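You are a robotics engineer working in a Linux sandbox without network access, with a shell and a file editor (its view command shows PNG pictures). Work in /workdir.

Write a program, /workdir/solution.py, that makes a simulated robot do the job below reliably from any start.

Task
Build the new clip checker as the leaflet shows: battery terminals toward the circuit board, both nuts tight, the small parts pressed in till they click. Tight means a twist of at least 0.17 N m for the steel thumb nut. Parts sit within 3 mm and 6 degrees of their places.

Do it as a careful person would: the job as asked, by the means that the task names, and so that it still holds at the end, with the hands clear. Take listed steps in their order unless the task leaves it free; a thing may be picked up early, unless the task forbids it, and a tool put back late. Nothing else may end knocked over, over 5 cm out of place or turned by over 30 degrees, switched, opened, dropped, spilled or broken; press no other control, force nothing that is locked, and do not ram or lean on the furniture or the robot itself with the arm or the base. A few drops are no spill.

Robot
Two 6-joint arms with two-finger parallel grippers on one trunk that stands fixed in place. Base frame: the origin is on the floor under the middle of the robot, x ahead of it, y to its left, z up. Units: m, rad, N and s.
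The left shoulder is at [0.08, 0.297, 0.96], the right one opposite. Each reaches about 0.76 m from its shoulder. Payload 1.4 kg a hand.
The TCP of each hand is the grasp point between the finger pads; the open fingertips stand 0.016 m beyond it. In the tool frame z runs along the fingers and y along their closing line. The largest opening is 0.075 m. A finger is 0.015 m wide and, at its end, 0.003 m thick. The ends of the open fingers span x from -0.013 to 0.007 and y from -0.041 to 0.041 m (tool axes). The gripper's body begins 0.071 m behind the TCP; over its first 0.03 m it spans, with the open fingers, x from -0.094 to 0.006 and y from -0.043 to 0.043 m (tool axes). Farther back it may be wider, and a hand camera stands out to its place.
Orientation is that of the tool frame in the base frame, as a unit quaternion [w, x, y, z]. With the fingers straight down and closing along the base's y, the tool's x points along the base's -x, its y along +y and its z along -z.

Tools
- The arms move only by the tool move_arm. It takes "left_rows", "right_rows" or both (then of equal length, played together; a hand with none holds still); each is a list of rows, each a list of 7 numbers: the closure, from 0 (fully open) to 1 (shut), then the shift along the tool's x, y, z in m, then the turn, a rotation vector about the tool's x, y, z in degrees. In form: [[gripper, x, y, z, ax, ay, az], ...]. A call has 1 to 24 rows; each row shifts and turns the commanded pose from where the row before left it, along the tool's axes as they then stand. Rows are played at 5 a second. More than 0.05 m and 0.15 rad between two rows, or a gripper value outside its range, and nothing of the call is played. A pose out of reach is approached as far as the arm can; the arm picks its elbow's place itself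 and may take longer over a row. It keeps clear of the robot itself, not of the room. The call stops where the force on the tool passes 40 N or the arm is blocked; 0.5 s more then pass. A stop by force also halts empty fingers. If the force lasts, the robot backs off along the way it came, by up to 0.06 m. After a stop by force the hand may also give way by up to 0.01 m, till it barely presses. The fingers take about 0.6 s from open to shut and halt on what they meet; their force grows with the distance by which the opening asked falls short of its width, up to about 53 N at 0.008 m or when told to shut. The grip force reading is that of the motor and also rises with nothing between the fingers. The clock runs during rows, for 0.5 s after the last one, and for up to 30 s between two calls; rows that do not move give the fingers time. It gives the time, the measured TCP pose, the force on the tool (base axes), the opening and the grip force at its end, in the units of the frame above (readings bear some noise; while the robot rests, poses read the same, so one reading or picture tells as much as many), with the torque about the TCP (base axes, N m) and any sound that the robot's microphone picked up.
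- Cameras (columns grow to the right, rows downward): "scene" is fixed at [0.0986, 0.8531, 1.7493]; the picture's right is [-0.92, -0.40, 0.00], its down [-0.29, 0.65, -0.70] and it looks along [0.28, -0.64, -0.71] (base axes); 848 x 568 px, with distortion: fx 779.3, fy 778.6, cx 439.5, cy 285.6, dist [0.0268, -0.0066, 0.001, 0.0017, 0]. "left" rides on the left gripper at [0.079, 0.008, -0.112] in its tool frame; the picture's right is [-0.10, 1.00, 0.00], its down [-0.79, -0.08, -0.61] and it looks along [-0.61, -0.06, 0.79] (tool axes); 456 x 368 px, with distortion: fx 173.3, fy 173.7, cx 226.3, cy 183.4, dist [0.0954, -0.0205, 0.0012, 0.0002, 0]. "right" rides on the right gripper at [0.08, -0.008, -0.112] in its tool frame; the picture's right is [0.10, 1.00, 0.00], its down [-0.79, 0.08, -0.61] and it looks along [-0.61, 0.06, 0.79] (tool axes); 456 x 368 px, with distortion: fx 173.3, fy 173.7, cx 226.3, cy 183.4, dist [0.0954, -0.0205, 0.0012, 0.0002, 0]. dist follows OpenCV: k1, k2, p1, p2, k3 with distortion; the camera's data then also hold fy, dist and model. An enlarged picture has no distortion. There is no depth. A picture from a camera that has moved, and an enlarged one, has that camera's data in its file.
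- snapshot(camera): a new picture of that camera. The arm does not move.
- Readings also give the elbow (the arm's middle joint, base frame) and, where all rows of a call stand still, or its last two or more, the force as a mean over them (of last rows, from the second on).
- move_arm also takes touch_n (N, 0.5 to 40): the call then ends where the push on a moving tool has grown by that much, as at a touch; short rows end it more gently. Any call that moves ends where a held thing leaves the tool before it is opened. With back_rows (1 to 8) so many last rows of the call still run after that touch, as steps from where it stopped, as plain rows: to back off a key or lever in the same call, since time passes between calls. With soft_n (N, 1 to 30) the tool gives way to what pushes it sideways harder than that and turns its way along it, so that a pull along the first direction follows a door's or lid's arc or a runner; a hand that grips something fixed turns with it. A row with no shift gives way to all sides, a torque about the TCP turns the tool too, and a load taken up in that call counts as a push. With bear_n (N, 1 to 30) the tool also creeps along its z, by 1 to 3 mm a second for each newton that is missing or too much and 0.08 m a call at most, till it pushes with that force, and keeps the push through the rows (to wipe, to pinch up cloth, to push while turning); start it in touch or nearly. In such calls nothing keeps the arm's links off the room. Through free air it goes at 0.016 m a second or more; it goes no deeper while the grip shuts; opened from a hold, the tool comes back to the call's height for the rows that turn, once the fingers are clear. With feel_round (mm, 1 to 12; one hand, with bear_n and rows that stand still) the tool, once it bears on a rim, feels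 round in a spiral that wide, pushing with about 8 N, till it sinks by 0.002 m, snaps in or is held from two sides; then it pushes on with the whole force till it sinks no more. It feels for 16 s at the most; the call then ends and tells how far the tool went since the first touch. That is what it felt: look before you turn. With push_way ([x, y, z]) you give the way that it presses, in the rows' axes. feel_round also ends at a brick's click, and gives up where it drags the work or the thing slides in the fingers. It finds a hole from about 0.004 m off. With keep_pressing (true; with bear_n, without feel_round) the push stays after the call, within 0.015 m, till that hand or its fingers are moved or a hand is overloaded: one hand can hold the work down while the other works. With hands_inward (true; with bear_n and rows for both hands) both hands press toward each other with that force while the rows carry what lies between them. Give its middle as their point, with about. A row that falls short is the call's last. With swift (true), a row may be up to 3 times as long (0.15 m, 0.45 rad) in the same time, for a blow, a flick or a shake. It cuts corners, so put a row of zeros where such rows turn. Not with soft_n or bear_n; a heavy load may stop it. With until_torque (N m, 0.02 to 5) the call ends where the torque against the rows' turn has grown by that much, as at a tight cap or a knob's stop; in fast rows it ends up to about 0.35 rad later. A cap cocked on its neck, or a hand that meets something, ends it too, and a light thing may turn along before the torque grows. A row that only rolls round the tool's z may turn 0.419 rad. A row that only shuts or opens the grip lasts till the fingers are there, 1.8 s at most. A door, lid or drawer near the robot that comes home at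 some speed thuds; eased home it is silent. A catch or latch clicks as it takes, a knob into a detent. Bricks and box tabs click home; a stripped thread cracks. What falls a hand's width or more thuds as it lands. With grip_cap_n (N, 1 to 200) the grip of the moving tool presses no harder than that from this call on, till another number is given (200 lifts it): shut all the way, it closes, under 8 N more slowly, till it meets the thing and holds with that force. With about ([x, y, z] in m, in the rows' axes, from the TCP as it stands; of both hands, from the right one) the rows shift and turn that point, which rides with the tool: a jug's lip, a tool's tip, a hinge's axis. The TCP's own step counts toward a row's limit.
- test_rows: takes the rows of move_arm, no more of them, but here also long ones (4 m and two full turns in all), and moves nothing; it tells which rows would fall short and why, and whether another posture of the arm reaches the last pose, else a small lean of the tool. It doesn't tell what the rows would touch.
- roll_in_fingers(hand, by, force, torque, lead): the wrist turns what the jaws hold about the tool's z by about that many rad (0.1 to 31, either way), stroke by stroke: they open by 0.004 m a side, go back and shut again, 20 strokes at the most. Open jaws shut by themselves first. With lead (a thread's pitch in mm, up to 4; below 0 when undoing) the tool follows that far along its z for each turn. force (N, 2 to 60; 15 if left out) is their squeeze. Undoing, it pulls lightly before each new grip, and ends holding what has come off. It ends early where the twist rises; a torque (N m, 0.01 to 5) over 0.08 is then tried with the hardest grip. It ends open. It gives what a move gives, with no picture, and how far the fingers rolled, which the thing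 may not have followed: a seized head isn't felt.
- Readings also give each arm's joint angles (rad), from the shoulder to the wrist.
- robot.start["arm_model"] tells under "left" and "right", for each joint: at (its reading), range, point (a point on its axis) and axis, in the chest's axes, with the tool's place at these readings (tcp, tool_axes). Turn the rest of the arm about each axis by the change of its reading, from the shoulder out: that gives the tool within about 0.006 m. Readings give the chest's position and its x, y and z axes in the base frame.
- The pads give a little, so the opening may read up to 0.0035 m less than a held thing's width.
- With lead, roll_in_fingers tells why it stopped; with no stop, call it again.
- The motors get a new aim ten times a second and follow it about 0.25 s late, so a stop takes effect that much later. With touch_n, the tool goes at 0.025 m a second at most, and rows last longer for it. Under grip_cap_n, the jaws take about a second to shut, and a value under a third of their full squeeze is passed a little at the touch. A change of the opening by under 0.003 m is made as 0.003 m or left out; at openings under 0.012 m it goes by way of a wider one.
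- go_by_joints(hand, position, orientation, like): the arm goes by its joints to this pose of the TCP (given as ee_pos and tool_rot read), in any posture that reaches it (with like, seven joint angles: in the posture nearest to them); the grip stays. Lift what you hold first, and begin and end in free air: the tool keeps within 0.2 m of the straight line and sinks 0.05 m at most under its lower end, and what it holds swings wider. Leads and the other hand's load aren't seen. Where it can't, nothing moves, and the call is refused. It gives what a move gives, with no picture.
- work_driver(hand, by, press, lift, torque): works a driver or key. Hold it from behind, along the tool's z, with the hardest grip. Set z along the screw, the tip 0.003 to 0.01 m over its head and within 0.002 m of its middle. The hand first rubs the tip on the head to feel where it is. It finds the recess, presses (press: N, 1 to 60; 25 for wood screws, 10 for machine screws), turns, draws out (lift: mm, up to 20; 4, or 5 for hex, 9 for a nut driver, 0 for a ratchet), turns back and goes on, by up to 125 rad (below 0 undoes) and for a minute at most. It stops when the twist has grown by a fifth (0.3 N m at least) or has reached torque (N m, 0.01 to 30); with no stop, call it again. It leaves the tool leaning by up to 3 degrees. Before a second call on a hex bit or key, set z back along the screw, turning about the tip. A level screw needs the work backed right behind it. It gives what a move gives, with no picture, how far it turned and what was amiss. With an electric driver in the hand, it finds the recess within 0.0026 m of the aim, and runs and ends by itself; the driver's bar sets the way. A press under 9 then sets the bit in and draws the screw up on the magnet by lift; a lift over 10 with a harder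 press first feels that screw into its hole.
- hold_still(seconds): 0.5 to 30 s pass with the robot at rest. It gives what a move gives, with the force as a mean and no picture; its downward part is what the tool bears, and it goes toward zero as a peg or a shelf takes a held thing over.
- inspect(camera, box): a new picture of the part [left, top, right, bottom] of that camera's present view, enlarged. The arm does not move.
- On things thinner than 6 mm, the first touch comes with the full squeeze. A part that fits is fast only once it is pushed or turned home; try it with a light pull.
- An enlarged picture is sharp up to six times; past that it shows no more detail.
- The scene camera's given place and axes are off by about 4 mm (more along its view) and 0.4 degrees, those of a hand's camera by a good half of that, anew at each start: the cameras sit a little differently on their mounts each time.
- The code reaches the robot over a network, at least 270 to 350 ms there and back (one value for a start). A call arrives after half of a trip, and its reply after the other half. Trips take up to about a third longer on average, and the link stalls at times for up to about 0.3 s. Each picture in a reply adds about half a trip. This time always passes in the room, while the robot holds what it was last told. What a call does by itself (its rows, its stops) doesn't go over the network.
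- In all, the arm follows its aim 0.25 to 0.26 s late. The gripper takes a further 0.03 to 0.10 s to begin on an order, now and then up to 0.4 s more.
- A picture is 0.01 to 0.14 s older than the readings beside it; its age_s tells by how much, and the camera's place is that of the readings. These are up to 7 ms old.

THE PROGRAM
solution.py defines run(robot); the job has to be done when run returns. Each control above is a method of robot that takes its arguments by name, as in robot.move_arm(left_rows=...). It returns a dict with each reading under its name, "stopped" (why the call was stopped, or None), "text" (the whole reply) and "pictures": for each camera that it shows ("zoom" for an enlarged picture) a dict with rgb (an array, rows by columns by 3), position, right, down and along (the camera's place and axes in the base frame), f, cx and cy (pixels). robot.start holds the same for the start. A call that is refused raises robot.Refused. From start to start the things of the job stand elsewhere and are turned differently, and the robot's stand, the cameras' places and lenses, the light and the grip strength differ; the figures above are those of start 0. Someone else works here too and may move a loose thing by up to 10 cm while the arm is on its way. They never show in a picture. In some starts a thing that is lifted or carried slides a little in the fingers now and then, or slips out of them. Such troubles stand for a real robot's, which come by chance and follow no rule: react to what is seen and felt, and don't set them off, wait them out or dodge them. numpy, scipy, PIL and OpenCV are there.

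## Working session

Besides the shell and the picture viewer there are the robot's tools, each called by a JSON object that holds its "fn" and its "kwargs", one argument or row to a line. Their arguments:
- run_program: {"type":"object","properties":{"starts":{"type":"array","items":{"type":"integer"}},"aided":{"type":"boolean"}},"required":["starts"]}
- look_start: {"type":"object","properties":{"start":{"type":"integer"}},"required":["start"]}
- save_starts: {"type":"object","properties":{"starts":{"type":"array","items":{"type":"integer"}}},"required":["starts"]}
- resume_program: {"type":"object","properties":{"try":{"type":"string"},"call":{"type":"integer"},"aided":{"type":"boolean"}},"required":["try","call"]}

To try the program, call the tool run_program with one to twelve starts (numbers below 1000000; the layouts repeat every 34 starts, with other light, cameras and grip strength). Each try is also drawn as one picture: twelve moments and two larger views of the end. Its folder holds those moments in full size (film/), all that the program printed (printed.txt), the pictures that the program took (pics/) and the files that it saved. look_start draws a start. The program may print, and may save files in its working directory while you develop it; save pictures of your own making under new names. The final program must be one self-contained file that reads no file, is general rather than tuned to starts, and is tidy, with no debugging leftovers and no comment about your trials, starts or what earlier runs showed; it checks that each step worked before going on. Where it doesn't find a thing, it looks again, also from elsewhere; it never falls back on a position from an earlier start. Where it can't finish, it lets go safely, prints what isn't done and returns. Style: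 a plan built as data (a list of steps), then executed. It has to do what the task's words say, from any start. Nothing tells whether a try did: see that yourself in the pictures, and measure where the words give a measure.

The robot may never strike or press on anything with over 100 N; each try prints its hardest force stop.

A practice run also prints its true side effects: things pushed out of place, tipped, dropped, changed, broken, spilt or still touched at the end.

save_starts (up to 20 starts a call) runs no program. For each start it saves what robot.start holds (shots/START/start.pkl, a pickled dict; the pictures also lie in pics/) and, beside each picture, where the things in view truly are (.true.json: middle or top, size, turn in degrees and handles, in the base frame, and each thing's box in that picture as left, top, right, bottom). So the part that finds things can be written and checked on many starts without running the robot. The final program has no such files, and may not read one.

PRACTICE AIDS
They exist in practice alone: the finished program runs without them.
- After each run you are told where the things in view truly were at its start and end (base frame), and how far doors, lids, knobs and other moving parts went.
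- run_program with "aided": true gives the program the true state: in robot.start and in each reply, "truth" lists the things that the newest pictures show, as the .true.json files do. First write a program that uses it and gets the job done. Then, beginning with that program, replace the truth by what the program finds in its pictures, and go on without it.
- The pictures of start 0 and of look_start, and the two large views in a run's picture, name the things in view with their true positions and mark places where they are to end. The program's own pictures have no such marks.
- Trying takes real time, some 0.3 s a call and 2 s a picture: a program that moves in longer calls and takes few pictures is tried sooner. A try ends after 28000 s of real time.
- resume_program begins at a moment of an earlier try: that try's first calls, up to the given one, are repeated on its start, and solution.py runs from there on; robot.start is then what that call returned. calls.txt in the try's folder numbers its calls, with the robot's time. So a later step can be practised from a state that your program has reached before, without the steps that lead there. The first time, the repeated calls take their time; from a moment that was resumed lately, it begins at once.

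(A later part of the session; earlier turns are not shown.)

```bash
cd /workdir/dev/src; cat h_grips.py i_handling.py j_building.py k_plan.py; cat ../x_build.py ../devtools.py
```

```text
# ---------------------------------------------------------------- Choosing grips

LEANS = np.add.outer([0, 90, 180, 270], [0, 10, 20, 28, 35, 40, 45, 50, 55, 62, 70, 80]).ravel() * DEG
REGRIP, HOVER = 6.0, 35 * MM


@lru_cache(None)
def grips(kind):
    """The ways to take a kind of part: the tool's poses in the part's frame, the widths, and how poor each hold is."""
    found = []
    for axis in range(kind.round, 2 if kind.floor else 3):
        size, middle, e = np.array(kind.grip, float), np.array(kind.grip_at, float), np.roll(np.eye(3), -axis, 0)
        if kind.round and axis == 1:
            size[0] = 4
        elif kind.round:
            size, middle = np.array([4, 4, (kind.shape.high - kind.shape.low)[2] / MM]), np.zeros(3)
        half = e[1:] @ size / 2
        face = middle + (grid(*[np.linspace(-1, 1, 25)[1::2]] * 2) * half) @ e[1:]
        turns = [np.c_[np.cross(y, z), y, z] for y in (e[0], -e[0])
                 for z in np.cos(LEANS)[:, None] * e[1] + np.sin(LEANS)[:, None] * e[2]]
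        asides = np.arange(-4, 6, 1.5) if kind.round else [-3, 0, 3, 6] + [-10, 13] * int(half.max() > 13)
        for R in np.swapaxes(kind.distinct(np.swapaxes(turns, 1, 2)), 1, 2):
            for aside, depth in grid(asides, np.arange(-5, 8, 2)):
                tip = middle + R @ (aside, 0, depth)
                x, _, z = ((face - tip) @ R).T
                touch = ((z < -1) & (z > -34) & (x < 5.5) & (x > 0.84 * z - 4.5)).reshape(12, 12)
                touch = (touch & touch.all(1, keepdims=True) if kind.round else touch).ravel()
                area = 4 * half.prod() * touch.mean()
                if area > 10 and (not kind.floor or tip[2] - 6.5 * abs(R[2, 0]) > kind.floor):
                    lever = norm((face[touch].mean(0) - middle) * (1, 1, 0.3))
                    found.append((pose(R, tip * MM - R[:, 2] * FINGERTIP), size[axis] * MM, 40 / area + (lever / 8) ** 2))
    return [np.array(column) for column in zip(*found)]


def way_out(tools):
    """The direction in which the open fingers leave a part: as steeply up as their closing line allows."""
    return unit(UP - tools[..., :3, 1] * tools[..., 2:3, 1])


def effort(arm, relief, tools, width):
    """The cost of gripping or letting go in each of the tool's poses (infinite if it cannot be), and the opening."""
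    cost, opening = np.full(len(tools), np.inf), np.full(len(tools), np.nan)
    tips = grid([-5.5 * MM, 6.5 * MM], [-width / 2, width / 2], [FINGERTIP])
    use = np.nonzero(relief.gap(relief.exact, tools, tips) > 1.5 * MM)[0]
    low, high = (arm.rough_joints(shift(z=z) @ tools[use]) for z in (0, HOVER + 0.01))
    elbow = np.minimum(low[:, 2], high[:, 2])
    free = (np.minimum(leeway(low), leeway(high)) > 0.05) & (elbow > 0.42)
    use, elbow = use[free], elbow[free]
    for chunk in np.array_split(np.arange(len(use)), len(use) // 1000 + 1):
        T = tools[use[chunk]]
        ends, rest = relief.room(arm, T, width, relief.exact)
        strain = (np.maximum(1 - elbow[chunk], 0) / 0.3) ** 2 + 5 * (1 + T[:, 2, 2]) + (T[:, 2, 1] / 0.25) ** 2
        strain += np.maximum(10 * MM - rest, 0) / (5 * MM) + np.where((ends > 1.5 * MM) & (rest > 3 * MM), 0, np.inf)
        tip, eye = (T @ (0, 0, 0.008, 1))[:, :3], (T @ arm.eye)[:, :3, 3] + HOVER * UP
        sight = tip + np.linspace(0.1, 0.7, 25)[:, None, None] * (eye - tip)
        strain += 1.5 * (sight[..., 2] < relief.height(relief.exact, sight)).any(0)
        body = move(T, grid([-94, -44, 6], [-66, 66], [-62, -80, -98]) * MM)
        shelf = np.maximum(body[..., 0] - SHELF_FRONT, body[..., 2] - SHELF_TOP).min(1)
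        strain += np.where(shelf > 0, np.maximum(20 * MM - shelf, 0) / (6 * MM), np.inf)
        left = np.isfinite(strain)
        for spare, layer, fine in ((16, relief.wide, 0), (16, relief.near, 0.7), (8, relief.near, 1.5), (6, relief.exact, 4)):
            clear = np.nonzero(left)[0]
            clear = clear[relief.gap(layer, T[clear], hand_points(round(width / MM) + spare)[0]) > 1.5 * MM]
            cost[use[chunk][clear]], opening[use[chunk][clear]] = strain[clear] + fine, width + spare * MM
            left[clear] = False
    return cost, opening


@dataclass
class Grip:
    """An arm, its tool's pose in the part's frame before and after the fingers shut, and their gap in both states."""
    arm: Arm
    approach: np.ndarray
    seat: np.ndarray
    opening: float
    width: float


class Route:
    """How a part gets to its goal, where it may be tilted by one of the tilts: directly, or by way of the mat."""

    def __init__(self, arms, bench, part, goal, tilts):
        self.arms, self.part, self.kind, self.relief = arms, part, part.kind, bench.relief(part)
        self.seats, self.widths, self.flaws = grips(self.kind)
        self.alike = pose(self.kind.symmetry)
        self.goals, self.fines = self.tilted(goal @ self.alike, tilts)
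        self.finish = (self.efforts(self.goals, 0.25)[0] + self.fines[:, None, None]).min(0) + self.flaws

    def tilted(self, poses, tilts):
        """The poses, also tilted a little about their lowest points, and a fine for each."""
        turns = [(np.eye(3), 0)] + [(rot(axis, sign * tilt * DEG), tilt / 3) for tilt in tilts
                                    for axis, sign in grid([0, 1], [1, -1])]
        turns, fines = (np.array(column) for column in zip(*turns))
        R = poses[:, None, :3, :3] @ turns
        before, after = (-(M[..., 2, :] @ self.kind.shape.points.T).min(-1, keepdims=True) for M in (R[:, :1], R))
        lever = (R @ poses[:, None, 2, :3, None])[..., 0] * before
        places = poses[:, None, :3, 3] + lever * (1, 1, 0) + (after - before) * UP
        return pose(R, places).reshape(-1, 4, 4), np.tile(fines, len(poses))

    def efforts(self, poses, skew):
        """Costs and openings by pose, arm and grip; the closing line may slope by the sine skew."""
        costs, openings = np.full((2, len(poses), len(self.arms), len(self.seats)), np.inf, np.float32)
        slope, fall = (poses[:, 2, :3] @ self.seats[:, :3, axis].T for axis in (1, 2))
        for width in np.unique(self.widths):
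            p, g = np.nonzero((fall < -0.55) & (abs(slope) < skew) & (self.widths == width))
            for a, arm in enumerate(self.arms):
                costs[p, a, g], openings[p, a, g] = effort(arm, self.relief, poses[p] @ self.seats[g], width)
        return costs, openings

    @cached_property
    def stages(self):
        """Poses on the mat to put the part down in, the cost of going on from each, and of going there by each grip."""
        kind, relief, poses = self.kind, self.relief, []
        turns = kind.orientations(20)
        upright = [(R @ self.alike[:, :3, :3])[..., 2, 2].max(-1) for R in (turns[:, None], self.part.pose[:3, :3])]
        turns = turns[upright[0] > min(upright[1], 0.9) - 0.8]
        room = cv2.distanceTransform((abs(relief.exact - MAT) < 0.1 * MM).astype(np.uint8), cv2.DIST_L2, 3)
        for _ in range(7):
            cell = np.array(np.unravel_index(np.argmax(room), room.shape))
            if room[tuple(cell)] > 25:
                poses += list(kind.resting(turns, relief.CORNER + cell * MM, MAT))
            cv2.circle(room, cell[::-1].tolist(), 70, 0, -1)
        poses = np.array(poses).reshape(-1, 4, 4)
        poses = poses[relief.gap(relief.wide, poses, kind.shape.bulk) > -1 * MM]
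        takes, gives = np.zeros((2, len(poses), *self.finish.shape), np.float32)
        for k, T in enumerate(poses):
            alike, fines = self.tilted(T @ self.alike, (10,) * int(T[2, 2] > 0.9))
            costs = self.efforts(alike, 0.1)[0]
            takes[k], gives[k] = costs[fines == 0].min(0), (costs + fines[:, None, None]).min(0)
        onward = self.finish
        for _ in range(4):
            values = (takes + onward).min((1, 2)) + REGRIP
            onward = np.minimum(self.finish, (gives + values[:, None, None]).min(0, initial=np.inf) + self.flaws)
        return poses, values, onward

    def take(self, barred=()):
        """The best grip for the part as it lies; it may have to swivel a little into the fingers."""
        T = self.part.pose
        if self.kind.round:
            T = T @ pose(rot(2, np.arctan2(T[2, 1], T[2, 0])))
        swivels = np.repeat([0, -15, 15], len(self.alike))
        poses = nudge(T, np.outer(swivels * DEG, np.r_[0, 0, 0, UP])) @ np.resize(self.alike, (len(swivels), 4, 4))
        costs, openings = self.efforts(poses, 0.55)
        costs += abs(swivels)[:, None, None] / 4
        onward = self.finish if (costs + self.finish).min() < 2 * REGRIP else self.stages[2]
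        p, a, g = np.unravel_index(np.argmin(costs + onward), costs.shape)
        self.cost = (costs + onward)[p, a, g]  # dev
        self.parts = np.array([costs[p, a, g], self.flaws[g], self.finish[a, g] - self.flaws[g], swivels[p]])  # dev
        if np.isinf((costs + onward)[p, a, g]):
            raise Trouble(f'there is no way to bring the {self.part.name} to its place')
        self.direct = self.finish[a, g] <= onward[a, g]
        self.part.pose = T @ self.alike[p % len(self.alike)]
        approach = inv(self.part.pose) @ poses[p] @ self.seats[g]
        return Grip(self.arms[a], approach, self.seats[g], float(openings[p, a, g]), self.widths[g])

    def give(self, grip):
        """Where to put the part that is truly held so: its pose, whether that is the goal, and the opening."""
        def best(poses, fines):
            tools = poses @ grip.seat
            use = np.nonzero((tools[:, 2, 2] < -0.5) & (abs(tools[:, 2, 1]) < 0.3))[0]
            costs, openings = effort(grip.arm, self.relief, tools[use], grip.width)
            k = np.argmin(np.r_[costs + fines[use], np.inf])
            return (costs[k] + fines[use[k]], poses[use[k]], openings[k]) if len(use) else (np.inf, None, None)

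        cost, T, opening = best(self.goals, self.fines)
        if np.isfinite(cost) and (self.direct or cost < REGRIP):
            return T, True, opening
        stages, values, _ = self.stages
        poses, fines = self.tilted((stages[:, None] @ self.alike).reshape(-1, 4, 4), (6, 12))
        cost, T, opening = best(poses, fines + np.repeat(np.minimum(values, 100), len(poses) // max(len(stages), 1)))
        if np.isinf(cost):
            raise Trouble(f'there is no room to put the {self.part.name} down')
        return T, False, opening
# ---------------------------------------------------------------- Picking up and putting down

def raised(tool, by=HOVER):
    return shift(*way_out(tool) * by) @ tool


class Handler(Finder):
    """Takes parts and puts them down, each time by what the hand's own camera shows just before."""

    def sight_part(self, arm, part, expected, tilt=1.5):
        """Where this arm sees a part that should lie about at the expected pose, or None."""
        shape = part.kind.shape
        picture = self.picture(arm, expected[:3, 3], shape.radius + 12 * MM, self.bench.things(part))
        spread = deviation((5, 5, 3), (tilt, tilt, 3))
        guesses = [nudge(expected, np.r_[0, 0, z * MM, 0, 0, yaw * DEG]) for z, yaw in grid([-4, 0, 4], [-3, 0, 3])]
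        fit = locate(shape, guesses, [picture], 14 * MM, spread, 4)
        fit = polish(shape, fit, [picture], spread, deviation(0.6, 0.03 / shape.radius), 5, pose(expected[:3, :3], fit.pose[:3, 3]))
        trace_fit('sight ' + part.name, shape, fit, [picture], 'moved', offset(expected, fit.pose) / deviation(1, 1))  # dev
        return fit.pose if fit.share > 0.36 else None

    def sight_held(self, part, grip):
        """Finds how the part truly sits in the fingers."""
        arm, shape = grip.arm, part.kind.shape
        if abs(arm.opening - grip.width + 1.5 * MM) > 3.5 * MM:
            raise Trouble(f'the {part.name} is not held as planned')
        expected = arm.pose @ inv(grip.seat)
        picture = self.picture(arm, expected[:3, 3], shape.radius + 8 * MM, self.bench.things(part))
        options = dict(spread=deviation((2, 0.5, 2), (1.5, 6, 1.5)), axes=arm.pose[:3, :3], prior=expected)
        guesses = [nudge(expected, np.r_[0, 0, 0, arm.pose[:3, 1] * turn * DEG]) for turn in (0, -4, 4, -9, 9)]
        fit = best_of([refine(shape, expected, [picture], **options),
                       locate(shape, guesses, [picture], 5 * MM, keep=3, **options)])
        fit = polish(shape, fit, [picture], jolt=deviation((0.6, 0.2, 0.6), np.array([0.01, 0.03, 0.01]) / shape.radius), tries=6, **options)
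        trace_fit('held ' + part.name, shape, fit, [picture], 'moved', np.kron(np.eye(2), arm.pose[:3, :3].T) @ offset(expected, fit.pose) / deviation(1, 1), 'opening', arm.opening)  # dev
        if fit.share < 0.3:
            raise Trouble(f'the {part.name} does not show between the fingers')
        grip.seat, part.pose = inv(fit.pose) @ arm.pose, fit.pose

    def sight_case(self, arm, point, radius):
        """The case's pose as this arm sees it round a point of it."""
        shape, case = self.bench.assembly, self.bench.case
        picture = self.picture(arm, point, radius, self.bench.things()[1:])
        spread = deviation(2, 0.4)
        fit = polish(shape, refine(shape, case, [picture], spread), [picture], spread, deviation(0.7, 0.2), 3, case)
        if fit.share < 0.4:
            fit = best_of([fit, locate(shape, [case], [picture], 20 * MM, spread, 1)])
        trace_fit('case', shape, fit, [picture], 'moved', offset(case, fit.pose) / deviation(1, 1))  # dev
        if fit.share < 0.3:
            raise Trouble('the case does not show where it was')
        return fit.pose

    def pick(self, part, grip):
        arm = grip.arm
        self.travel(arm, arm.joints_for(raised(part.pose @ grip.approach)))
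        arm.open_to(grip.opening)
        seen = self.sight_part(arm, part, part.pose)
        if seen is None:
            raise Trouble(f'the {part.name} is not where it was')
        tool = seen @ grip.approach
        arm.glide(raised(tool, 16 * MM))
        arm.settle(raised(tool, 16 * MM), 1.5 * MM)
        arm.glide(tool, 4 * MM)
        arm.settle(tool, 1.0 * MM, tries=4)
        trace('  at grip: miss', offset(tool, arm.pose) / deviation(1, 1), 'F', arm.force)  # dev
        if norm(arm.miss(tool, FINGERTIP * UP)) > 3.5 * MM:
            raise Trouble(f'the fingers do not get round the {part.name}')
        arm.shut(part.kind.squeeze)
        trace('  shut: opening', arm.opening * 1e3, 'of', grip.width * 1e3, 'moved', offset(tool, arm.pose) / deviation(1, 1), 'grip force', STATE['last'][arm.name + '_finger_force'])  # dev
        arm.glide(raised(arm.pose))
        self.sight_held(part, grip)

    def hover(self, part, grip, T):
        """Carries the part to above the pose T."""
        self.travel(grip.arm, grip.arm.joints_for(shift(z=HOVER) @ T @ grip.seat), (part, inv(grip.seat)))
        self.sight_held(part, grip)

    def let_go(self, part, grip, opening):
        arm = grip.arm
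        arm.bear(0, arm.pose, np.zeros(3))
        part.pose = arm.pose @ inv(grip.seat)
        arm.open_to(opening)
        arm.glide(raised(arm.pose))

    def put_aside(self, part, grip, T, opening):
        """Puts the held part down on the mat, to take it anew."""
        arm, kind = grip.arm, part.kind
        self.hover(part, grip, T)
        tool = T @ grip.seat
        arm.glide(shift(z=7 * MM) @ tool)
        height = arm.lower(tool, 8 * MM, inv(grip.seat)[:3, 3])
        self.let_go(part, grip, opening)
        flat = kind.levelled(part.pose, 30)
        part.pose = kind.resting(flat[:3, :3], flat[:3, 3], MAT)
        seen = self.sight_part(arm, part, shift(z=height) @ part.pose)
        if seen is None:
            raise Trouble(f'the {part.name} did not stay as it was put down')
        part.pose = kind.resting(kind.levelled(seen, 30)[:3, :3], seen[:3, 3], MAT)
# ---------------------------------------------------------------- Fitting the parts

class Builder(Handler):
    """Carries out the steps of the plan."""

    def seat_for(self, step):
        """The pose that a step's part is to have, in the case's frame."""
        return self.bench.seats[step.host] @ shift(*np.array(step.place) * MM - KINDS[step.part].shape.low[2] * UP)

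    def insert(self, step, part, grip, T):
        """Lowers the held part into its place T, anew if it lands on the rim. Gives the tool's pose at that place."""
        arm, seat, reach = grip.arm, inv(self.bench.case) @ T, 0.04 + 0.7 * part.kind.shape.radius
        self.hover(part, grip, T)
        case = self.sight_case(arm, T[:3, 3], reach)
        for _ in range(4):
            arm.glide(shift(z=(step.depth + 6) * MM) @ case @ seat @ grip.seat, 5 * MM)
            self.sight_held(part, grip)
            case = self.sight_case(arm, T[:3, 3], reach)
            tool, foot = case @ seat @ grip.seat, move(inv(grip.seat), part.kind.shape.low[2] * UP)
            arm.settle(shift(z=(step.depth + 4) * MM) @ tool, 0.8 * MM, foot)
            height = arm.lower(tool, 2.5 * MM, foot)
            self.sight_held(part, grip)  # dev
            trace('  lowered', height * 1e3, 'by picture', offset(seat, part.kind.nearest(inv(self.sight_case(arm, T[:3, 3], reach)) @ part.pose, seat)) / deviation(1, 1))  # dev
            if height < step.depth * MM / 2 or step.fixing == 'screw':
                return tool, foot
        raise Trouble(f'the {part.name} does not go into its place')

    def press(self, arm, tool, point):
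        for force in (8, 12, 16, 20, 24, 28):
            if 'snap' not in arm.heard:
                arm.bear(force, tool, point)
                trace('    press', force, arm.miss(tool, point) * 1e3, offset(tool, arm.pose)[3:] / DEG, 'F', arm.force, 'lag', arm.ordered - arm.joints)  # dev
        return 'snap' in arm.heard

    def carry_out(self, step):
        bench = self.bench
        part = next(part for part in bench.parts if part.name == step.part)
        seat = self.seat_for(step)
        for _ in range(5):
            route = Route(self.arms, bench, part, bench.case @ seat, (4, 8) if step.depth < 4 else (3,))
            grip = route.take()
            trace('ROUTE', part.name, grip.arm.name, 'cost', route.cost, route.parts, 'direct', route.direct, 'lean', np.arccos(-(part.pose @ grip.approach)[2, 2]) / DEG, 'opening', grip.opening, 'tip', move(grip.seat, FINGERTIP * UP) * 1e3)  # dev
            self.pick(part, grip)
            T, final, opening = route.give(grip)
            trace('  give', final, T[:3, 3] * 1e3, 'tilt', np.arccos(abs(T[2, 2])) / DEG, 'lean', np.arccos(-(T @ grip.seat)[2, 2]) / DEG, 'opening', opening, 'q', grip.arm.joints_for(T @ grip.seat))  # dev
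            if not final:
                self.put_aside(part, grip, T, opening)
                continue
            grip.arm.heard = ''
            tool, point = self.insert(step, part, grip, T)
            if step.fixing == 'press':
                grip.arm.shut(200)
                self.press(grip.arm, tool, point)
            self.let_go(part, grip, opening)
            seen = self.sight_part(grip.arm, part, part.kind.nearest(bench.case @ seat, part.pose), 4)
            case = self.sight_case(grip.arm, T[:3, 3], 0.07)
            if seen is not None:
                seen = part.kind.nearest(inv(case) @ seen, seat)
                trace('RESULT', part.name, offset(seat, seen) / deviation(1, 1))  # dev
            bench.build_in(part, seat)
            return
# ---------------------------------------------------------------- The plan

@dataclass(frozen=True)
class Step:
    """Brings a part to a place on its host (mm: x, y and the height of its foot) and fixes it there in some way.

    depth is how far the part goes down after its foot has reached the rim or the pegs that guide it.
    """
    part: str
    host: str
    place: tuple
    depth: float
    fixing: str


PLAN = [
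    Step('battery', 'case', (-35, -26, 3), 3, 'lay'),
    Step('ballast', 'case', (-35, 26, 3), 3, 'lay'),
    Step('circuit board', 'case', (31, 0, 9), 9, 'lay'),
    Step('buzzer', 'circuit board', (14, -14.1, 1.6), 5, 'press'),
    Step('relay', 'circuit board', (14, 21, 1.6), 5, 'press'),
    Step('panel', 'case', (0, 0, 37), 16, 'lay'),
    Step('nut', 'case', (-70, 12, 40), 13, 'screw'),
    Step('nut', 'case', (70, 12, 40), 13, 'screw'),
    Step('key top', 'panel', (19, -43, 3), 5, 'press'),
    Step('rocker', 'panel', (-35, -37, 3), 5, 'press'),
    Step('nest', 'panel', (-25, 18, 3), 11, 'press'),
    Step('red lens', 'panel', (22, -16, 3), 5, 'press'),
    Step('green lens', 'panel', (22, 12, 3), 5, 'press'),
    Step('orange lens', 'panel', (22, 40, 3), 5, 'press'),
]
def run(robot):
    import traceback
    robot=Counted(robot)
    F=Builder(robot,Bench([Part(n) for n in list(KINDS)+['nut']])); cache=f'/workdir/cache/{start_no()}.pkl'
    try:
        first=0
        if RESUME: first=resume(F,RESUME)
        elif os.path.exists(cache): load_state(F,cache)
        else:
            F.get_bearings(); missing=F.search(F.bench.parts,F.survey_places()[::-1]); trace('missing',[p.name for p in missing]); save_state(F,cache)
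        for k,step in enumerate(PLAN):
            if k<first or k not in STEPS: continue
            trace('STEP',k,step.part,'cpu',time.process_time()); checkpoint(F,k)
            F.carry_out(step)
        checkpoint(F,k+1)
    except Exception: trace(traceback.format_exc()); print('failed')
RESUME=None; STEPS=range(6)
"""hooks for lines tagged # dev"""
import os,pickle,time,numpy as np,cv2
np.set_printoptions(precision=2,suppress=True,linewidth=250)
STATE=dict(clock=0,calls=0,pics=0,fits=0,t0=time.time(),last=None)
def trace(*a):
    with open('log.txt','a') as f: print(f"[{STATE['clock']:.0f}s c{STATE['calls']}]",*[round(float(x),4) if isinstance(x,(float,np.floating)) else x for x in a],file=f)
def trace_call(arm,reply):
    STATE['clock']=reply['clock']; STATE['last']=reply
    extra=[l for l in reply['text'].split('\n') if not l.startswith(('clock','left','right','chest'))]
    if extra or reply['stopped']: trace('  TEXT',extra,reply['stopped'])
def trace_picture(arm,p):
    STATE['pics']+=1; p.number=STATE['pics']; p.arm=arm.name
    os.makedirs('seen',exist_ok=True)
    pickle.dump(dict(rgb=p.rgb,f=p.f,centre=p.centre,camera=p.camera,tool=arm.pose,opening=arm.opening,arm=arm.name,white=arm.white,joints=arm.joints,ordered=arm.ordered),open(f'seen/{p.number}.pkl','wb'))
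def overlay(p,items,s=1.5,pad=45):
    im=cv2.resize((255*(p.rgb/255.)**0.7).astype(np.uint8),None,fx=s,fy=s,interpolation=cv2.INTER_CUBIC); allpx=[]
    for k,(sh,T) in enumerate(items):
        px=p.outline(sh,T,4.0)[1]; allpx.append(px)
        for x,y in ((px+0.5)*s-0.5).round().astype(int): im[y:y+2,x:x+2]=[(255,0,255),(255,255,0),(0,255,0)][k%3]
    px=np.concatenate(allpx)*s
    if pad and len(px):
        lo=np.maximum(px.min(0)-pad*s,0).astype(int); hi=(px.max(0)+pad*s).astype(int); im=im[lo[1]:hi[1],lo[0]:hi[0]]
    return im
def trace_fit(tag,shape,fit,pictures,*more):
    STATE['fits']+=1; os.makedirs('fits',exist_ok=True); T=fit.pose
    trace(f"fit{STATE['fits']}",tag,'pics',[p.number for p in pictures],f'share {fit.share:.2f} len {fit.length:.0f} at',(T[:3,3]*1e3).round(1),f'tilt {np.degrees(np.arccos(np.clip(T[2,2],-1,1))):.1f}',*more)
    for k,p in enumerate(pictures): cv2.imwrite(f"fits/{STATE['fits']}_{k}.jpg",overlay(p,[(shape,T)])[...,::-1],[1,93])
MATCHES=[]
def trace_match(name,fit,miss,pictures): MATCHES.append((name,fit,miss,pictures))
def start_no(): return int(os.getcwd().split('start')[-1].split('_')[0])
class Counted:
    def __init__(s,r):
        s.r=r; s.start=r.start; s.Refused=r.Refused; fn=f'/workdir/cache/pics{start_no()}.pkl'
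        if {'left','right'}<=set(r.start.get('pictures',{})): pickle.dump(r.start['pictures'],open(fn,'wb'))
        else: s.start=dict(r.start,pictures=pickle.load(open(fn,'rb')) if os.path.exists(fn) else pickle.load(open(f'/workdir/shots/{start_no()}/start.pkl','rb'))['pictures'])
    def __getattr__(s,n):
        f=getattr(s.r,n)
        def g(**k): STATE['calls']+=1; return f(**k)
        return g
def save_state(F,fn):
    pickle.dump(dict(case=F.bench.case,white={a.name:a.white for a in F.arms},arms={a.name:(a.faults,a.eye) for a in F.arms},parts=[(p.name,p.pose) for p in F.bench.parts],lofts=F.bench.assembly.lofts,seats=F.bench.seats,
        live={a.name:(a.ordered,a.in_step,a.closure,a.squeeze) for a in F.arms},active=F.active and F.active.name,calls=STATE['calls'],step=STATE.get('step')),open(fn,'wb'))
def load_state(F,fn,live=False):
    S=pickle.load(open(fn,'rb')); b=F.bench; b.case=S['case']; P=type(b.parts[0])
    b.parts=[P(n,T) for n,T in S['parts']]
    if 'lofts' in S: b.assembly=type(b.assembly)(*S['lofts']); b.seats=S['seats']
    for a in F.arms:
        a.faults,a.eye=S['arms'][a.name]; a.white=S['white'][a.name]
        if live:
            a.ordered,a.in_step,a.closure,a.squeeze=S['live'][a.name]
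            if S['active']==a.name: F.active=a
        else: a.jump(F.waiting_joints(a)); a.open_to(0.075)
    return S
def checkpoint(F,k): STATE['step']=k; os.makedirs('state',exist_ok=True); save_state(F,f'state/{k}.pkl')
def resume(F,where):
    run,k=where; S=load_state(F,f'/workdir/runs/{run}/state/{k}.pkl',True); STATE['calls']=S['calls']; return k
```

```bash
cd /workdir; cut -c1-230 runs/026_start8/log.txt | grep -v '^\[.*\]     lower' | head -150
```

```text
[0s c2] STEP 0 battery cpu 0.4006
[0s c2] ROUTE battery left cost 1.0905 [0.   0.39 0.7  0.  ] direct True lean 0.0028 opening 0.042 tip [-4.5  0.  -1. ]
[10s c5] fit1 sight battery pics [1] share 0.63 len 324 at [306.9 141.6 754.9] tilt 0.9 moved [ 0.72  1.43 -1.09 -0.85 -0.22 -0.69]
[24s c15]   at grip: miss [-0.5   0.71 -0.8   0.08  0.16  0.16] F [-1.5  0.9  0.8]
[26s c16]   shut: opening 25.2 of 26.0 moved [-0.23  0.55 -0.58  0.05  0.11  0.16] grip force 30.3
[29s c18] fit2 held battery pics [2] share 0.65 len 293 at [306.2 143.7 788.6] tilt 0.7 moved [-0.7  -0.13 -0.63 -0.18 -0.03  0.1 ] opening 0.0252
[29s c18]   give True [436.   163.64 761.2 ] tilt 0.0 lean 0.1812 opening 0.042 q [ 0.43  0.77  1.61  0.8   1.56 -1.16]
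[42s c23] fit3 held battery pics [3] share 0.61 len 296 at [437.2 162.8 798.1] tilt 1.0 moved [-0.13  0.17  0.18 -0.72 -0.34 -0.52] opening 0.0252
[42s c24] fit4 case pics [4] share 0.48 len 2032 at [461.  128.8 748.7] tilt 0.1 moved [-0.94  0.27 -0.99 -0.07  0.12 -0.13]
[47s c26] fit5 held battery pics [5] share 0.59 len 297 at [433.1 163.7 768.3] tilt 0.9 moved [ 0.07  0.07 -0.01  0.55 -0.21  0.17] opening 0.0252
[47s c27] fit6 case pics [6] share 0.46 len 1913 at [460.5 128.4 748.7] tilt 0.0 moved [-1.45 -0.22 -0.99 -0.01 -0.02 -0.23]
[57s c37] fit7 held battery pics [7] share 0.59 len 281 at [435.7 165.4 765.4] tilt 1.8 moved [ 1.89  0.45 -2.38 -0.88  1.51 -0.6 ] opening 0.0252
[57s c38] fit8 case pics [8] share 0.48 len 1893 at [460.5 127.8 748.2] tilt 0.1 moved [-1.39 -0.77 -1.46 -0.09 -0.08 -0.26]
[57s c38]   lowered 2.7666 by picture [-2.38  0.97  5.71  0.91  1.58  0.51]
[60s c40] fit9 held battery pics [9] share 0.59 len 297 at [433.  162.6 765.9] tilt 1.4 moved [-1.73 -0.38  2.22  0.42 -1.36  0.48] opening 0.0252
[60s c41] fit10 case pics [10] share 0.48 len 1869 at [461.4 129.  749.8] tilt 0.2 moved [-0.54  0.41  0.15 -0.19 -0.06 -0.06]
[78s c59] fit11 held battery pics [11] share 0.59 len 301 at [435.7 163.1 761.8] tilt 0.7 moved [-0.55 -0.1   0.65  0.18 -0.53  0.04] opening 0.0252
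[78s c60] fit12 case pics [12] share 0.49 len 1922 at [460.9 128.8 748.1] tilt 0.1 moved [-1.05  0.21 -1.56 -0.11 -0.02 -0.18]
[78s c60]   lowered 1.2174 by picture [ 0.8   0.69  2.22 -0.19 -0.61 -0.03]
[85s c64] fit13 sight battery pics [13] share 0.65 len 316 at [435.7 166.3 767.4] tilt 4.7 moved [-0.28  2.7   6.2   4.67 -0.21 -0.55]
[85s c65] fit14 case pics [14] share 0.51 len 2411 at [461.1 128.8 749.7] tilt 0.2 moved [-0.8   0.24  0.02 -0.15  0.03 -0.17]
[85s c65] RESULT battery [-2.33  0.39  6.26  0.22  4.83 -0.38]
[85s c65] STEP 1 ballast cpu 4.2437
[85s c65] ROUTE ballast left cost 4.7436 [0.03 0.48 4.23 0.  ] direct True lean 5.9151 opening 0.046 tip [ 2.48  0.   -1.97]
[95s c69] fit15 sight ballast pics [15] share 0.59 len 376 at [247.2  72.1 751.8] tilt 166.4 moved [0.63 1.44 2.15 1.25 0.74 0.5 ]
[104s c74]   at grip: miss [-0.18 -0.73 -0.45 -0.02  0.08 -0.34] F [-4.1  3.4  0.8]
[106s c75]   shut: opening 29.6 of 30.0 moved [ 0.58  0.22 -0.93  0.17  0.13 -0.04] grip force 40.9
[109s c77] fit16 held ballast pics [16] share 0.62 len 364 at [249.1  70.3 781.9] tilt 162.8 moved [-0.29 -0.24  0.14  1.58 -3.85  0.52] opening 0.0296
[109s c77]   give True [488.01 164.63 763.99] tilt 8.0 lean 15.9301 opening 0.038 q [ 0.49  1.06  1.09  1.12  1.82 -1.09]
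[118s c81] fit17 held ballast pics [17] share 0.55 len 363 at [486.  161.4 794.9] tilt 172.6 moved [-0.17  0.13  2.05 -0.92  1.44 -0.34] opening 0.0296
[118s c82] fit18 case pics [18] share 0.40 len 1890 at [459.7 127.1 746.3] tilt 1.2 moved [-2.25 -1.45 -3.42 -1.16 -0.22  0.03]
[123s c84] fit19 held ballast pics [19] share 0.56 len 362 at [484.6 161.6 768.3] tilt 171.3 moved [ 0.05  0.13  0.19 -0.94  0.64 -0.38] opening 0.0296
[123s c85] fit20 case pics [20] share 0.44 len 2026 at [461.6 130.6 751.3] tilt 0.5 moved [-0.31  2.07  1.55 -0.23  0.39 -0.02]
[141s c103] fit21 held ballast pics [21] share 0.56 len 344 at [488.4 167.1 766.4] tilt 172.0 moved [-0.03  0.11  0.02 -0.99  0.03 -0.41] opening 0.0296
[141s c104] fit22 case pics [22] share 0.44 len 1907 at [461.7 130.8 750. ] tilt 0.4 moved [-0.21  2.25  0.32 -0.16  0.39  0.1 ]
[141s c104]   lowered 1.2345 by picture [-0.1   0.57  2.4   1.2   0.2   0.08]
[148s c108] fit23 sight ballast pics [23] share 0.57 len 334 at [486.2 163.1 757.5] tilt 176.7 moved [-1.77 -0.45 -3.18 -2.36 -2.3   0.07]
[148s c109] fit24 case pics [24] share 0.47 len 2218 at [461.  130.5 750.5] tilt 0.3 moved [-0.89  1.97  0.84 -0.11  0.23  0.02]
[148s c109] RESULT ballast [ 2.45 -0.9  -3.86  2.53 -2.24  0.05]
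[148s c109] STEP 2 circuit board cpu 6.9271
[148s c109] ROUTE circuit board left cost 1.2125 [0.41 0.5  0.3  0.  ] direct True lean 20.002 opening 0.0308 tip [-13.6    3.16   9.99]
[158s c113] fit25 sight circuit board pics [25] share 0.69 len 1016 at [502.2 -10.2 749.7] tilt 0.2 moved [-0.36  0.32 -0.73  0.02 -0.16 -0.04]
[167s c118]   at grip: miss [-0.15 -0.28 -0.86  0.07  0.04  0.  ] F [-6.8  4.6  1.4]
[170s c119]   shut: opening 14.3 of 14.8 moved [-0.68  0.04 -1.03  0.02  0.26 -0.12] grip force 26.9
[173s c121] fit26 held circuit board pics [26] share 0.65 len 807 at [502.2 -10.  783.3] tilt 0.3 moved [-1.83  0.08 -1.39  0.02 -0.48 -0.31] opening 0.0143
[173s c121]   give True [461.86  97.58 758.7 ] tilt 0.0 lean 19.5211 opening 0.0308 q [0.46 0.71 1.66 0.48 1.71 0.4 ]
[182s c125] fit27 held circuit board pics [27] share 0.62 len 793 at [461.8  96.  796.4] tilt 0.1 moved [ 0.04  0.   -0.03  0.    0.06  0.  ] opening 0.0143
[182s c126] fit28 case pics [28] share 0.52 len 2298 at [462.8 129.4 748.3] tilt 0.4 moved [ 0.89  0.81 -1.42 -0.35  0.05  0.11]
[186s c128] fit29 held circuit board pics [29] share 0.61 len 793 at [460.7  99.  771. ] tilt 0.6 moved [-0.13 -0.04  0.17 -0.05  0.13  0.15] opening 0.0143
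[186s c129] fit30 case pics [30] share 0.53 len 2053 at [462.7 128.5 748.2] tilt 0.1 moved [ 0.79 -0.07 -1.54  0.02  0.05  0.3 ]
[204s c147] fit31 held circuit board pics [31] share 0.64 len 606 at [462.9  96.3 758. ] tilt 0.1 moved [-0.31 -0.07  0.37 -0.08  0.    0.08] opening 0.0143
[204s c148] fit32 case pics [32] share 0.53 len 2038 at [462.4 127.1 748. ] tilt 0.1 moved [ 0.46 -1.48 -1.66 -0.02  0.06  0.2 ]
[204s c148]   lowered 1.1468 by picture [-0.21  0.47  1.    0.03  0.1  -0.14]
[211s c152] fit33 sight circuit board pics [33] share 0.66 len 819 at [463.   96.9 759.1] tilt 0.2 moved [ 1.11 -0.72  0.44  0.19 -0.15 -0.01]
[211s c153] fit34 case pics [34] share 0.51 len 2127 at [463.5 127.4 748.7] tilt 0.4 moved [ 1.59 -1.15 -0.99 -0.13 -0.39  0.17]
[211s c153] RESULT circuit board [-0.41 -0.5   1.37 -0.23  0.31 -0.18]
[211s c153] STEP 3 buzzer cpu 9.6797
[211s c153] ROUTE buzzer right cost 22.3137 [0.59 2.    inf 0.  ] direct False lean 27.9999 opening 0.032 tip [2.18 0.   2.79]
[233s c158] fit35 sight buzzer pics [35] share 0.74 len 127 at [ 592.9 -128.7  744.5] tilt 91.0 moved [ 0.67 -1.38 -2.56  0.66  0.96 -0.3 ]
[244s c164]   at grip: miss [ 0.33 -0.11 -1.64 -0.08 -0.06 -0.01] F [-6.9 -2.4  2.6]
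[246s c165]   shut: opening 14.8 of 16.0 moved [ 0.21 -0.35 -1.19 -0.17  0.03 -0.03] grip force 38.0
[249s c167] fit36 held buzzer pics [36] share 0.64 len 124 at [ 590.9 -129.8  777.9] tilt 91.7 moved [ 0.7  -0.05 -2.63 -0.83  0.27  0.55] opening 0.0148
[249s c167]   give False [323.73  76.07 759.19] tilt 78.0 lean 16.2946 opening 0.032 q [ 0.94  0.89  1.37  0.86  1.27 -1.47]
[262s c172] fit37 held buzzer pics [37] share 0.65 len 120 at [327.1  75.2 798.2] tilt 102.5 moved [ 0.16 -0.01 -0.2  -0.32  0.2   0.07] opening 0.0148
[279s c185] fit38 sight buzzer pics [38] share 0.72 len 119 at [325.4  77.1 756.1] tilt 90.7 moved [-0.1   0.8  -0.89 -0.19 -0.76  0.47]
[279s c185] ROUTE buzzer left cost 13.141 [1.79 1.63  inf 0.  ] direct False lean 50.0 opening 0.032 tip [-1.03  0.    0.06]
[307s c192] fit39 sight buzzer pics [39] share 0.77 len 107 at [324.   74.6 756.7] tilt 89.7 moved [-1.42 -2.5  -0.95  0.44  0.07  0.02]
[317s c198]   at grip: miss [-1.33  1.5  -0.8   0.19  0.37  0.05] F [-0.3 -0.2 -1.9]
[319s c199]   shut: opening 14.6 of 16.0 moved [-0.78  0.88 -0.08  0.16  0.07  0.1 ] grip force 38.2
[322s c201] fit40 held buzzer pics [40] share 0.82 len 76 at [325.7  73.7 792.9] tilt 90.0 moved [-1.9   0.14  0.86 -0.48 -0.4  -0.41] opening 0.0146
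[322s c201]   give False [327.  209.  757.7] tilt 0.0 lean 40.4078 opening 0.032 q [-0.22  0.65  2.29  0.4   0.87  1.26]
[336s c206] fit41 held buzzer pics [41] share 0.84 len 76 at [326.8 209.6 795.2] tilt 0.6 moved [ 0.3  -0.02 -0.43  0.33  0.15  0.01] opening 0.0146
[355s c221] fit42 sight buzzer pics [42] share 0.75 len 91 at [326.8 208.  756.6] tilt 0.1 moved [ 0.68  0.75  0.32 -0.02  0.11 -0.02]
[355s c221] ROUTE buzzer left cost 2.0352 [-0.    2.04  0.    0.  ] direct True lean nan opening 0.032 tip [2.5 0.  1.5]
[371s c226] fit43 sight buzzer pics [43] share 0.72 len 103 at [328.3 209.5 756.2] tilt 0.4 moved [ 1.47  1.5  -1.46 -0.24  0.33 -3.17]
[381s c232]   at grip: miss [ 0.39 -0.5  -0.78  0.1  -0.1  -0.06] F [-2.8  1.4  0.3]
[384s c233]   shut: opening 14.6 of 16.0 moved [ 0.03  0.32 -0.75  0.02  0.12  0.16] grip force 37.2
[387s c235] fit44 held buzzer pics [44] share 0.70 len 81 at [328.7 207.6 791.1] tilt 0.4 moved [-1.01  0.05 -0.45 -0.18  0.19  0.23] opening 0.0146
[387s c235]   give True [447.73  83.61 768.3 ] tilt 0.0 lean 0.2605 opening 0.032 q [0.41 0.85 1.4  0.91 1.56 1.43]
[399s c239] fit45 held buzzer pics [45] share 0.54 len 81 at [447.8  82.2 806.2] tilt 0.4 moved [ 0.09 -0.01  0.01  0.15 -0.17 -0.12] opening 0.0146
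[399s c240] fit46 case pics [46] share 0.51 len 2438 at [462.2 128.6 748.6] tilt 0.7 moved [ 0.24 -0.02 -1.1  -0.7  -0.05  0.26]
[403s c242] fit47 held buzzer pics [47] share 0.56 len 80 at [447.4  84.  777.4] tilt 0.5 moved [-0.19  0.    0.3  -0.16 -0.05 -0.07] opening 0.0146
[403s c243] fit48 case pics [48] share 0.53 len 2216 at [461.6 128.6 748.7] tilt 0.6 moved [-0.32  0.05 -1.04 -0.62 -0.04  0.24]
[413s c253] fit49 held buzzer pics [49] share 0.57 len 63 at [447.9  84.2 768.2] tilt 0.5 moved [-0.43 -0.06  0.36  0.17 -1.   -0.22] opening 0.0146
[413s c254] fit50 case pics [50] share 0.54 len 2135 at [461.6 128.7 748.5] tilt 0.4 moved [-0.37  0.11 -1.24 -0.42  0.04  0.15]
[413s c254]   lowered 0.7951 by picture [-0.38  0.42  0.76  0.53  0.62 -0.  ]
[418s c256]     press 8 [-0.13  0.61 -0.05] [0.29 0.12 0.05] F [-1.2  0.3  9. ] lag [-0.    0.04  0.03 -0.01  0.04 -0.  ]
[419s c257]     press 12 [-0.69 -0.04 -1.02] [ 0.43  0.08 -0.18] F [-2.8  0.8 12. ] lag [-0.    0.06  0.04 -0.02  0.05  0.  ]
[420s c258]     press 16 [-0.6  -0.08 -1.19] [ 0.34 -0.14 -0.18] F [ 4.4 -1.  15. ] lag [-0.    0.08  0.04 -0.02  0.07  0.  ]
[422s c259]   TEXT ['heard: snap'] None
[422s c259]     press 20 [-0.51  2.02 -2.71] [0.64 0.32 0.03] F [-2.7  0.5 18.6] lag [-0.    0.1   0.06 -0.03  0.09  0.  ]
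[428s c263] fit51 sight buzzer pics [51] share 0.67 len 82 at [447.8  82.  770.1] tilt 0.5 moved [ 0.03 -1.63  1.83 -0.51 -0.13 -2.93]
[428s c264] fit52 case pics [52] share 0.55 len 3172 at [462.3 127.7 749.3] tilt 0.7 moved [ 0.35 -0.89 -0.41 -0.4  -0.53 -0.12]
[428s c264] RESULT buzzer [ 0.92 -0.04  2.04 -0.4  -0.11  0.  ]
[428s c264] STEP 4 relay cpu 28.0123
[428s c264] ROUTE relay left cost 0.8488 [0.08 0.7  0.08 0.  ] direct True lean 10.0018 opening 0.035 tip [-0.52  0.    2.95]
[435s c267] fit53 sight relay pics [53] share 0.86 len 107 at [359.9  -2.4 758.7] tilt 0.3 moved [-0.36 -0.91  0.54 -0.29 -0.05 -0.17]
[446s c274]   at grip: miss [-0.47 -0.36 -0.93  0.13  0.1  -0.13] F [-0.3  0.1  0.4]
[448s c275]   shut: opening 17.9 of 19.0 moved [-0.38  0.07 -1.29  0.19  0.03  0.02] grip force 40.6
[451s c277] fit54 held relay pics [54] share 0.79 len 86 at [360.3  -2.6 792.5] tilt 2.1 moved [-0.62  0.08  0.17  1.51  1.58  0.37] opening 0.0179
[451s c277]   give True [482.83  83.53 769.3 ] tilt 0.0 lean 11.6701 opening 0.035 q [ 0.48  0.91  1.26  0.88  1.4  -1.1 ]
[457s c280] fit55 held relay pics [55] share 0.74 len 89 at [484.2  82.6 808.3] tilt 0.7 moved [ 0.35  0.11 -0.48 -0.18 -0.67 -0.24] opening 0.0179
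[457s c281] fit56 case pics [56] share 0.58 len 1521 at [462.8 127.4 748.6] tilt 0.2 moved [ 0.88 -1.16 -1.08 -0.16 -0.16 -0.06]
[461s c283] fit57 held relay pics [57] share 0.63 len 88 at [483.7  81.8 779.1] tilt 0.3 moved [-0.13 -0.03  0.12  0.28  0.21  0.33] opening 0.0179
[461s c284] fit58 case pics [58] share 0.59 len 1341 at [462.1 125.9 748.8] tilt 0.2 moved [ 0.15 -2.72 -0.95 -0.12 -0.21 -0.28]
[478s c301] fit59 held relay pics [59] share 0.57 len 93 at [483.2  82.6 771.6] tilt 0.7 moved [ 1.4   0.27 -1.89  0.26  0.81 -0.06] opening 0.0179
[478s c302] fit60 case pics [60] share 0.58 len 1253 at [461.7 125.9 748.5] tilt 0.1 moved [-0.18 -2.69 -1.18 -0.05 -0.12 -0.09]
[478s c302]   lowered 1.4481 by picture [-1.73  0.72  3.36 -0.02  0.75 -0.18]
[483s c304]     press 8 [-0.22  0.36  0.57] [ 0.09  0.04 -0.15] F [ 4.  -1.6  6.5] lag [ 0.    0.04  0.02  0.01 -0.01  0.  ]
[484s c305]     press 12 [-0.33  1.03 -0.3 ] [ 0.14  0.08 -0.09] F [ 2.5 -1.5 11.2] lag [ 0.    0.07  0.03  0.01 -0.01  0.  ]
[486s c306]     press 16 [-0.95  0.55 -1.01] [ 0.31  0.37 -0.18] F [ 0.5 -0.5 16. ] lag [-0.    0.08  0.06 -0.   -0.01  0.  ]
[487s c307]   TEXT ['heard: snap'] None
[487s c307]     press 20 [-1.46  1.1  -2.58] [ 0.37  0.45 -0.16] F [-2.   0.6 18.8] lag [-0.    0.11  0.07 -0.   -0.02  0.  ]
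[493s c311] fit61 sight relay pics [61] share 0.76 len 105 at [482.9  81.5 770.6] tilt 0.8 moved [ 0.08 -2.08  1.33 -0.28 -0.8   0.36]
[493s c312] fit62 case pics [62] share 0.54 len 2196 at [462.  126.8 751.1] tilt 0.7 moved [ 0.1  -1.79  1.38  0.63 -0.28  0.03]
[493s c312] RESULT relay [ 0.09  0.05  0.35  0.52 -0.9   0.33]
[493s c312] STEP 5 panel cpu 30.2163
[493s c312] ROUTE panel left cost 0.3982 [0.  0.4 0.  0. ] direct True lean 0.0019 opening 0.0517 tip [-25.   18.    5.5]
[502s c316] fit63 sight panel pics [63] share 0.61 len 2262 at [453.8 337.4 749.2] tilt 0.5 moved [-1.38  0.06  1.48  0.51 -0.09  0.2 ]
[509s c318]   at grip: miss [ 0.51 -0.75  0.34 -0.06  0.19  0.09] F [ 0.5 -0.3  0.5]
[511s c319]   shut: opening 35.1 of 35.7 moved [ 0.59 -1.16 -0.89 -0.17  0.06 -0.05] grip force 40.5
[514s c321] fit64 held panel pics [64] share 0.55 len 1934 at [452.8 335.7 781.3] tilt 0.5 moved [ 0.37 -0.12 -0.18 -0.2  -0.12  0.15] opening 0.0351
[514s c321]   give True [461.93 128.58 786.7 ] tilt 0.0 lean 0.2324 opening 0.0517 q [ 0.42  0.88  1.25  1.04  1.56 -1.17]
[522s c324] fit65 held panel pics [65] share 0.56 len 1926 at [461.2 129.8 821.6] tilt 0.2 moved [-0.18 -0.03  0.02 -0.24  0.22 -0.15] opening 0.0351
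[522s c325] fit66 case pics [66] share 0.67 len 604 at [461.6 129.5 749. ] tilt 0.1 moved [-0.32  0.88 -0.66 -0.05  0.03  0.03]
[526s c327] fit67 held panel pics [67] share 0.56 len 1926 at [460.8 128.7 806.1] tilt 0.1 moved [ 0.04  0.04 -0.01 -0.04 -0.    0.01] opening 0.0351
[526s c328] fit68 case pics [68] share 0.65 len 575 at [461.8 128.5 748.7] tilt 0.1 moved [-0.1  -0.12 -0.97 -0.12 -0.06 -0.01]
[551s c353] fit69 held panel pics [69] share 0.57 len 1815 at [462.7 128.4 786.7] tilt 0.3 moved [-0.18 -0.07  0.19  0.09 -0.02  0.15] opening 0.0351
[551s c354] fit70 case pics [70] share 0.57 len 533 at [462.  129.4 749.9] tilt 1.3 moved [ 0.12  0.79  0.16  1.28 -0.02  0.01]
[551s c354]   lowered 1.201 by picture [ 0.1   0.67 -0.1   0.22 -1.39 -0.06]
[559s c358] fit71 sight panel pics [71] share 0.61 len 2193 at [462.7 127.9 787.7] tilt 0.5 moved [ 0.81 -0.65  1.03 -0.12 -0.46 -0.07]
[559s c359] fit72 case pics [72] share 0.68 len 163 at [461.6 129.2 750.8] tilt 0.3 moved [-0.37  0.62  1.15  0.01  0.3  -0.13]
[559s c359] RESULT panel [ 1.25  0.99 -0.11  0.77 -0.14  0.06]
```

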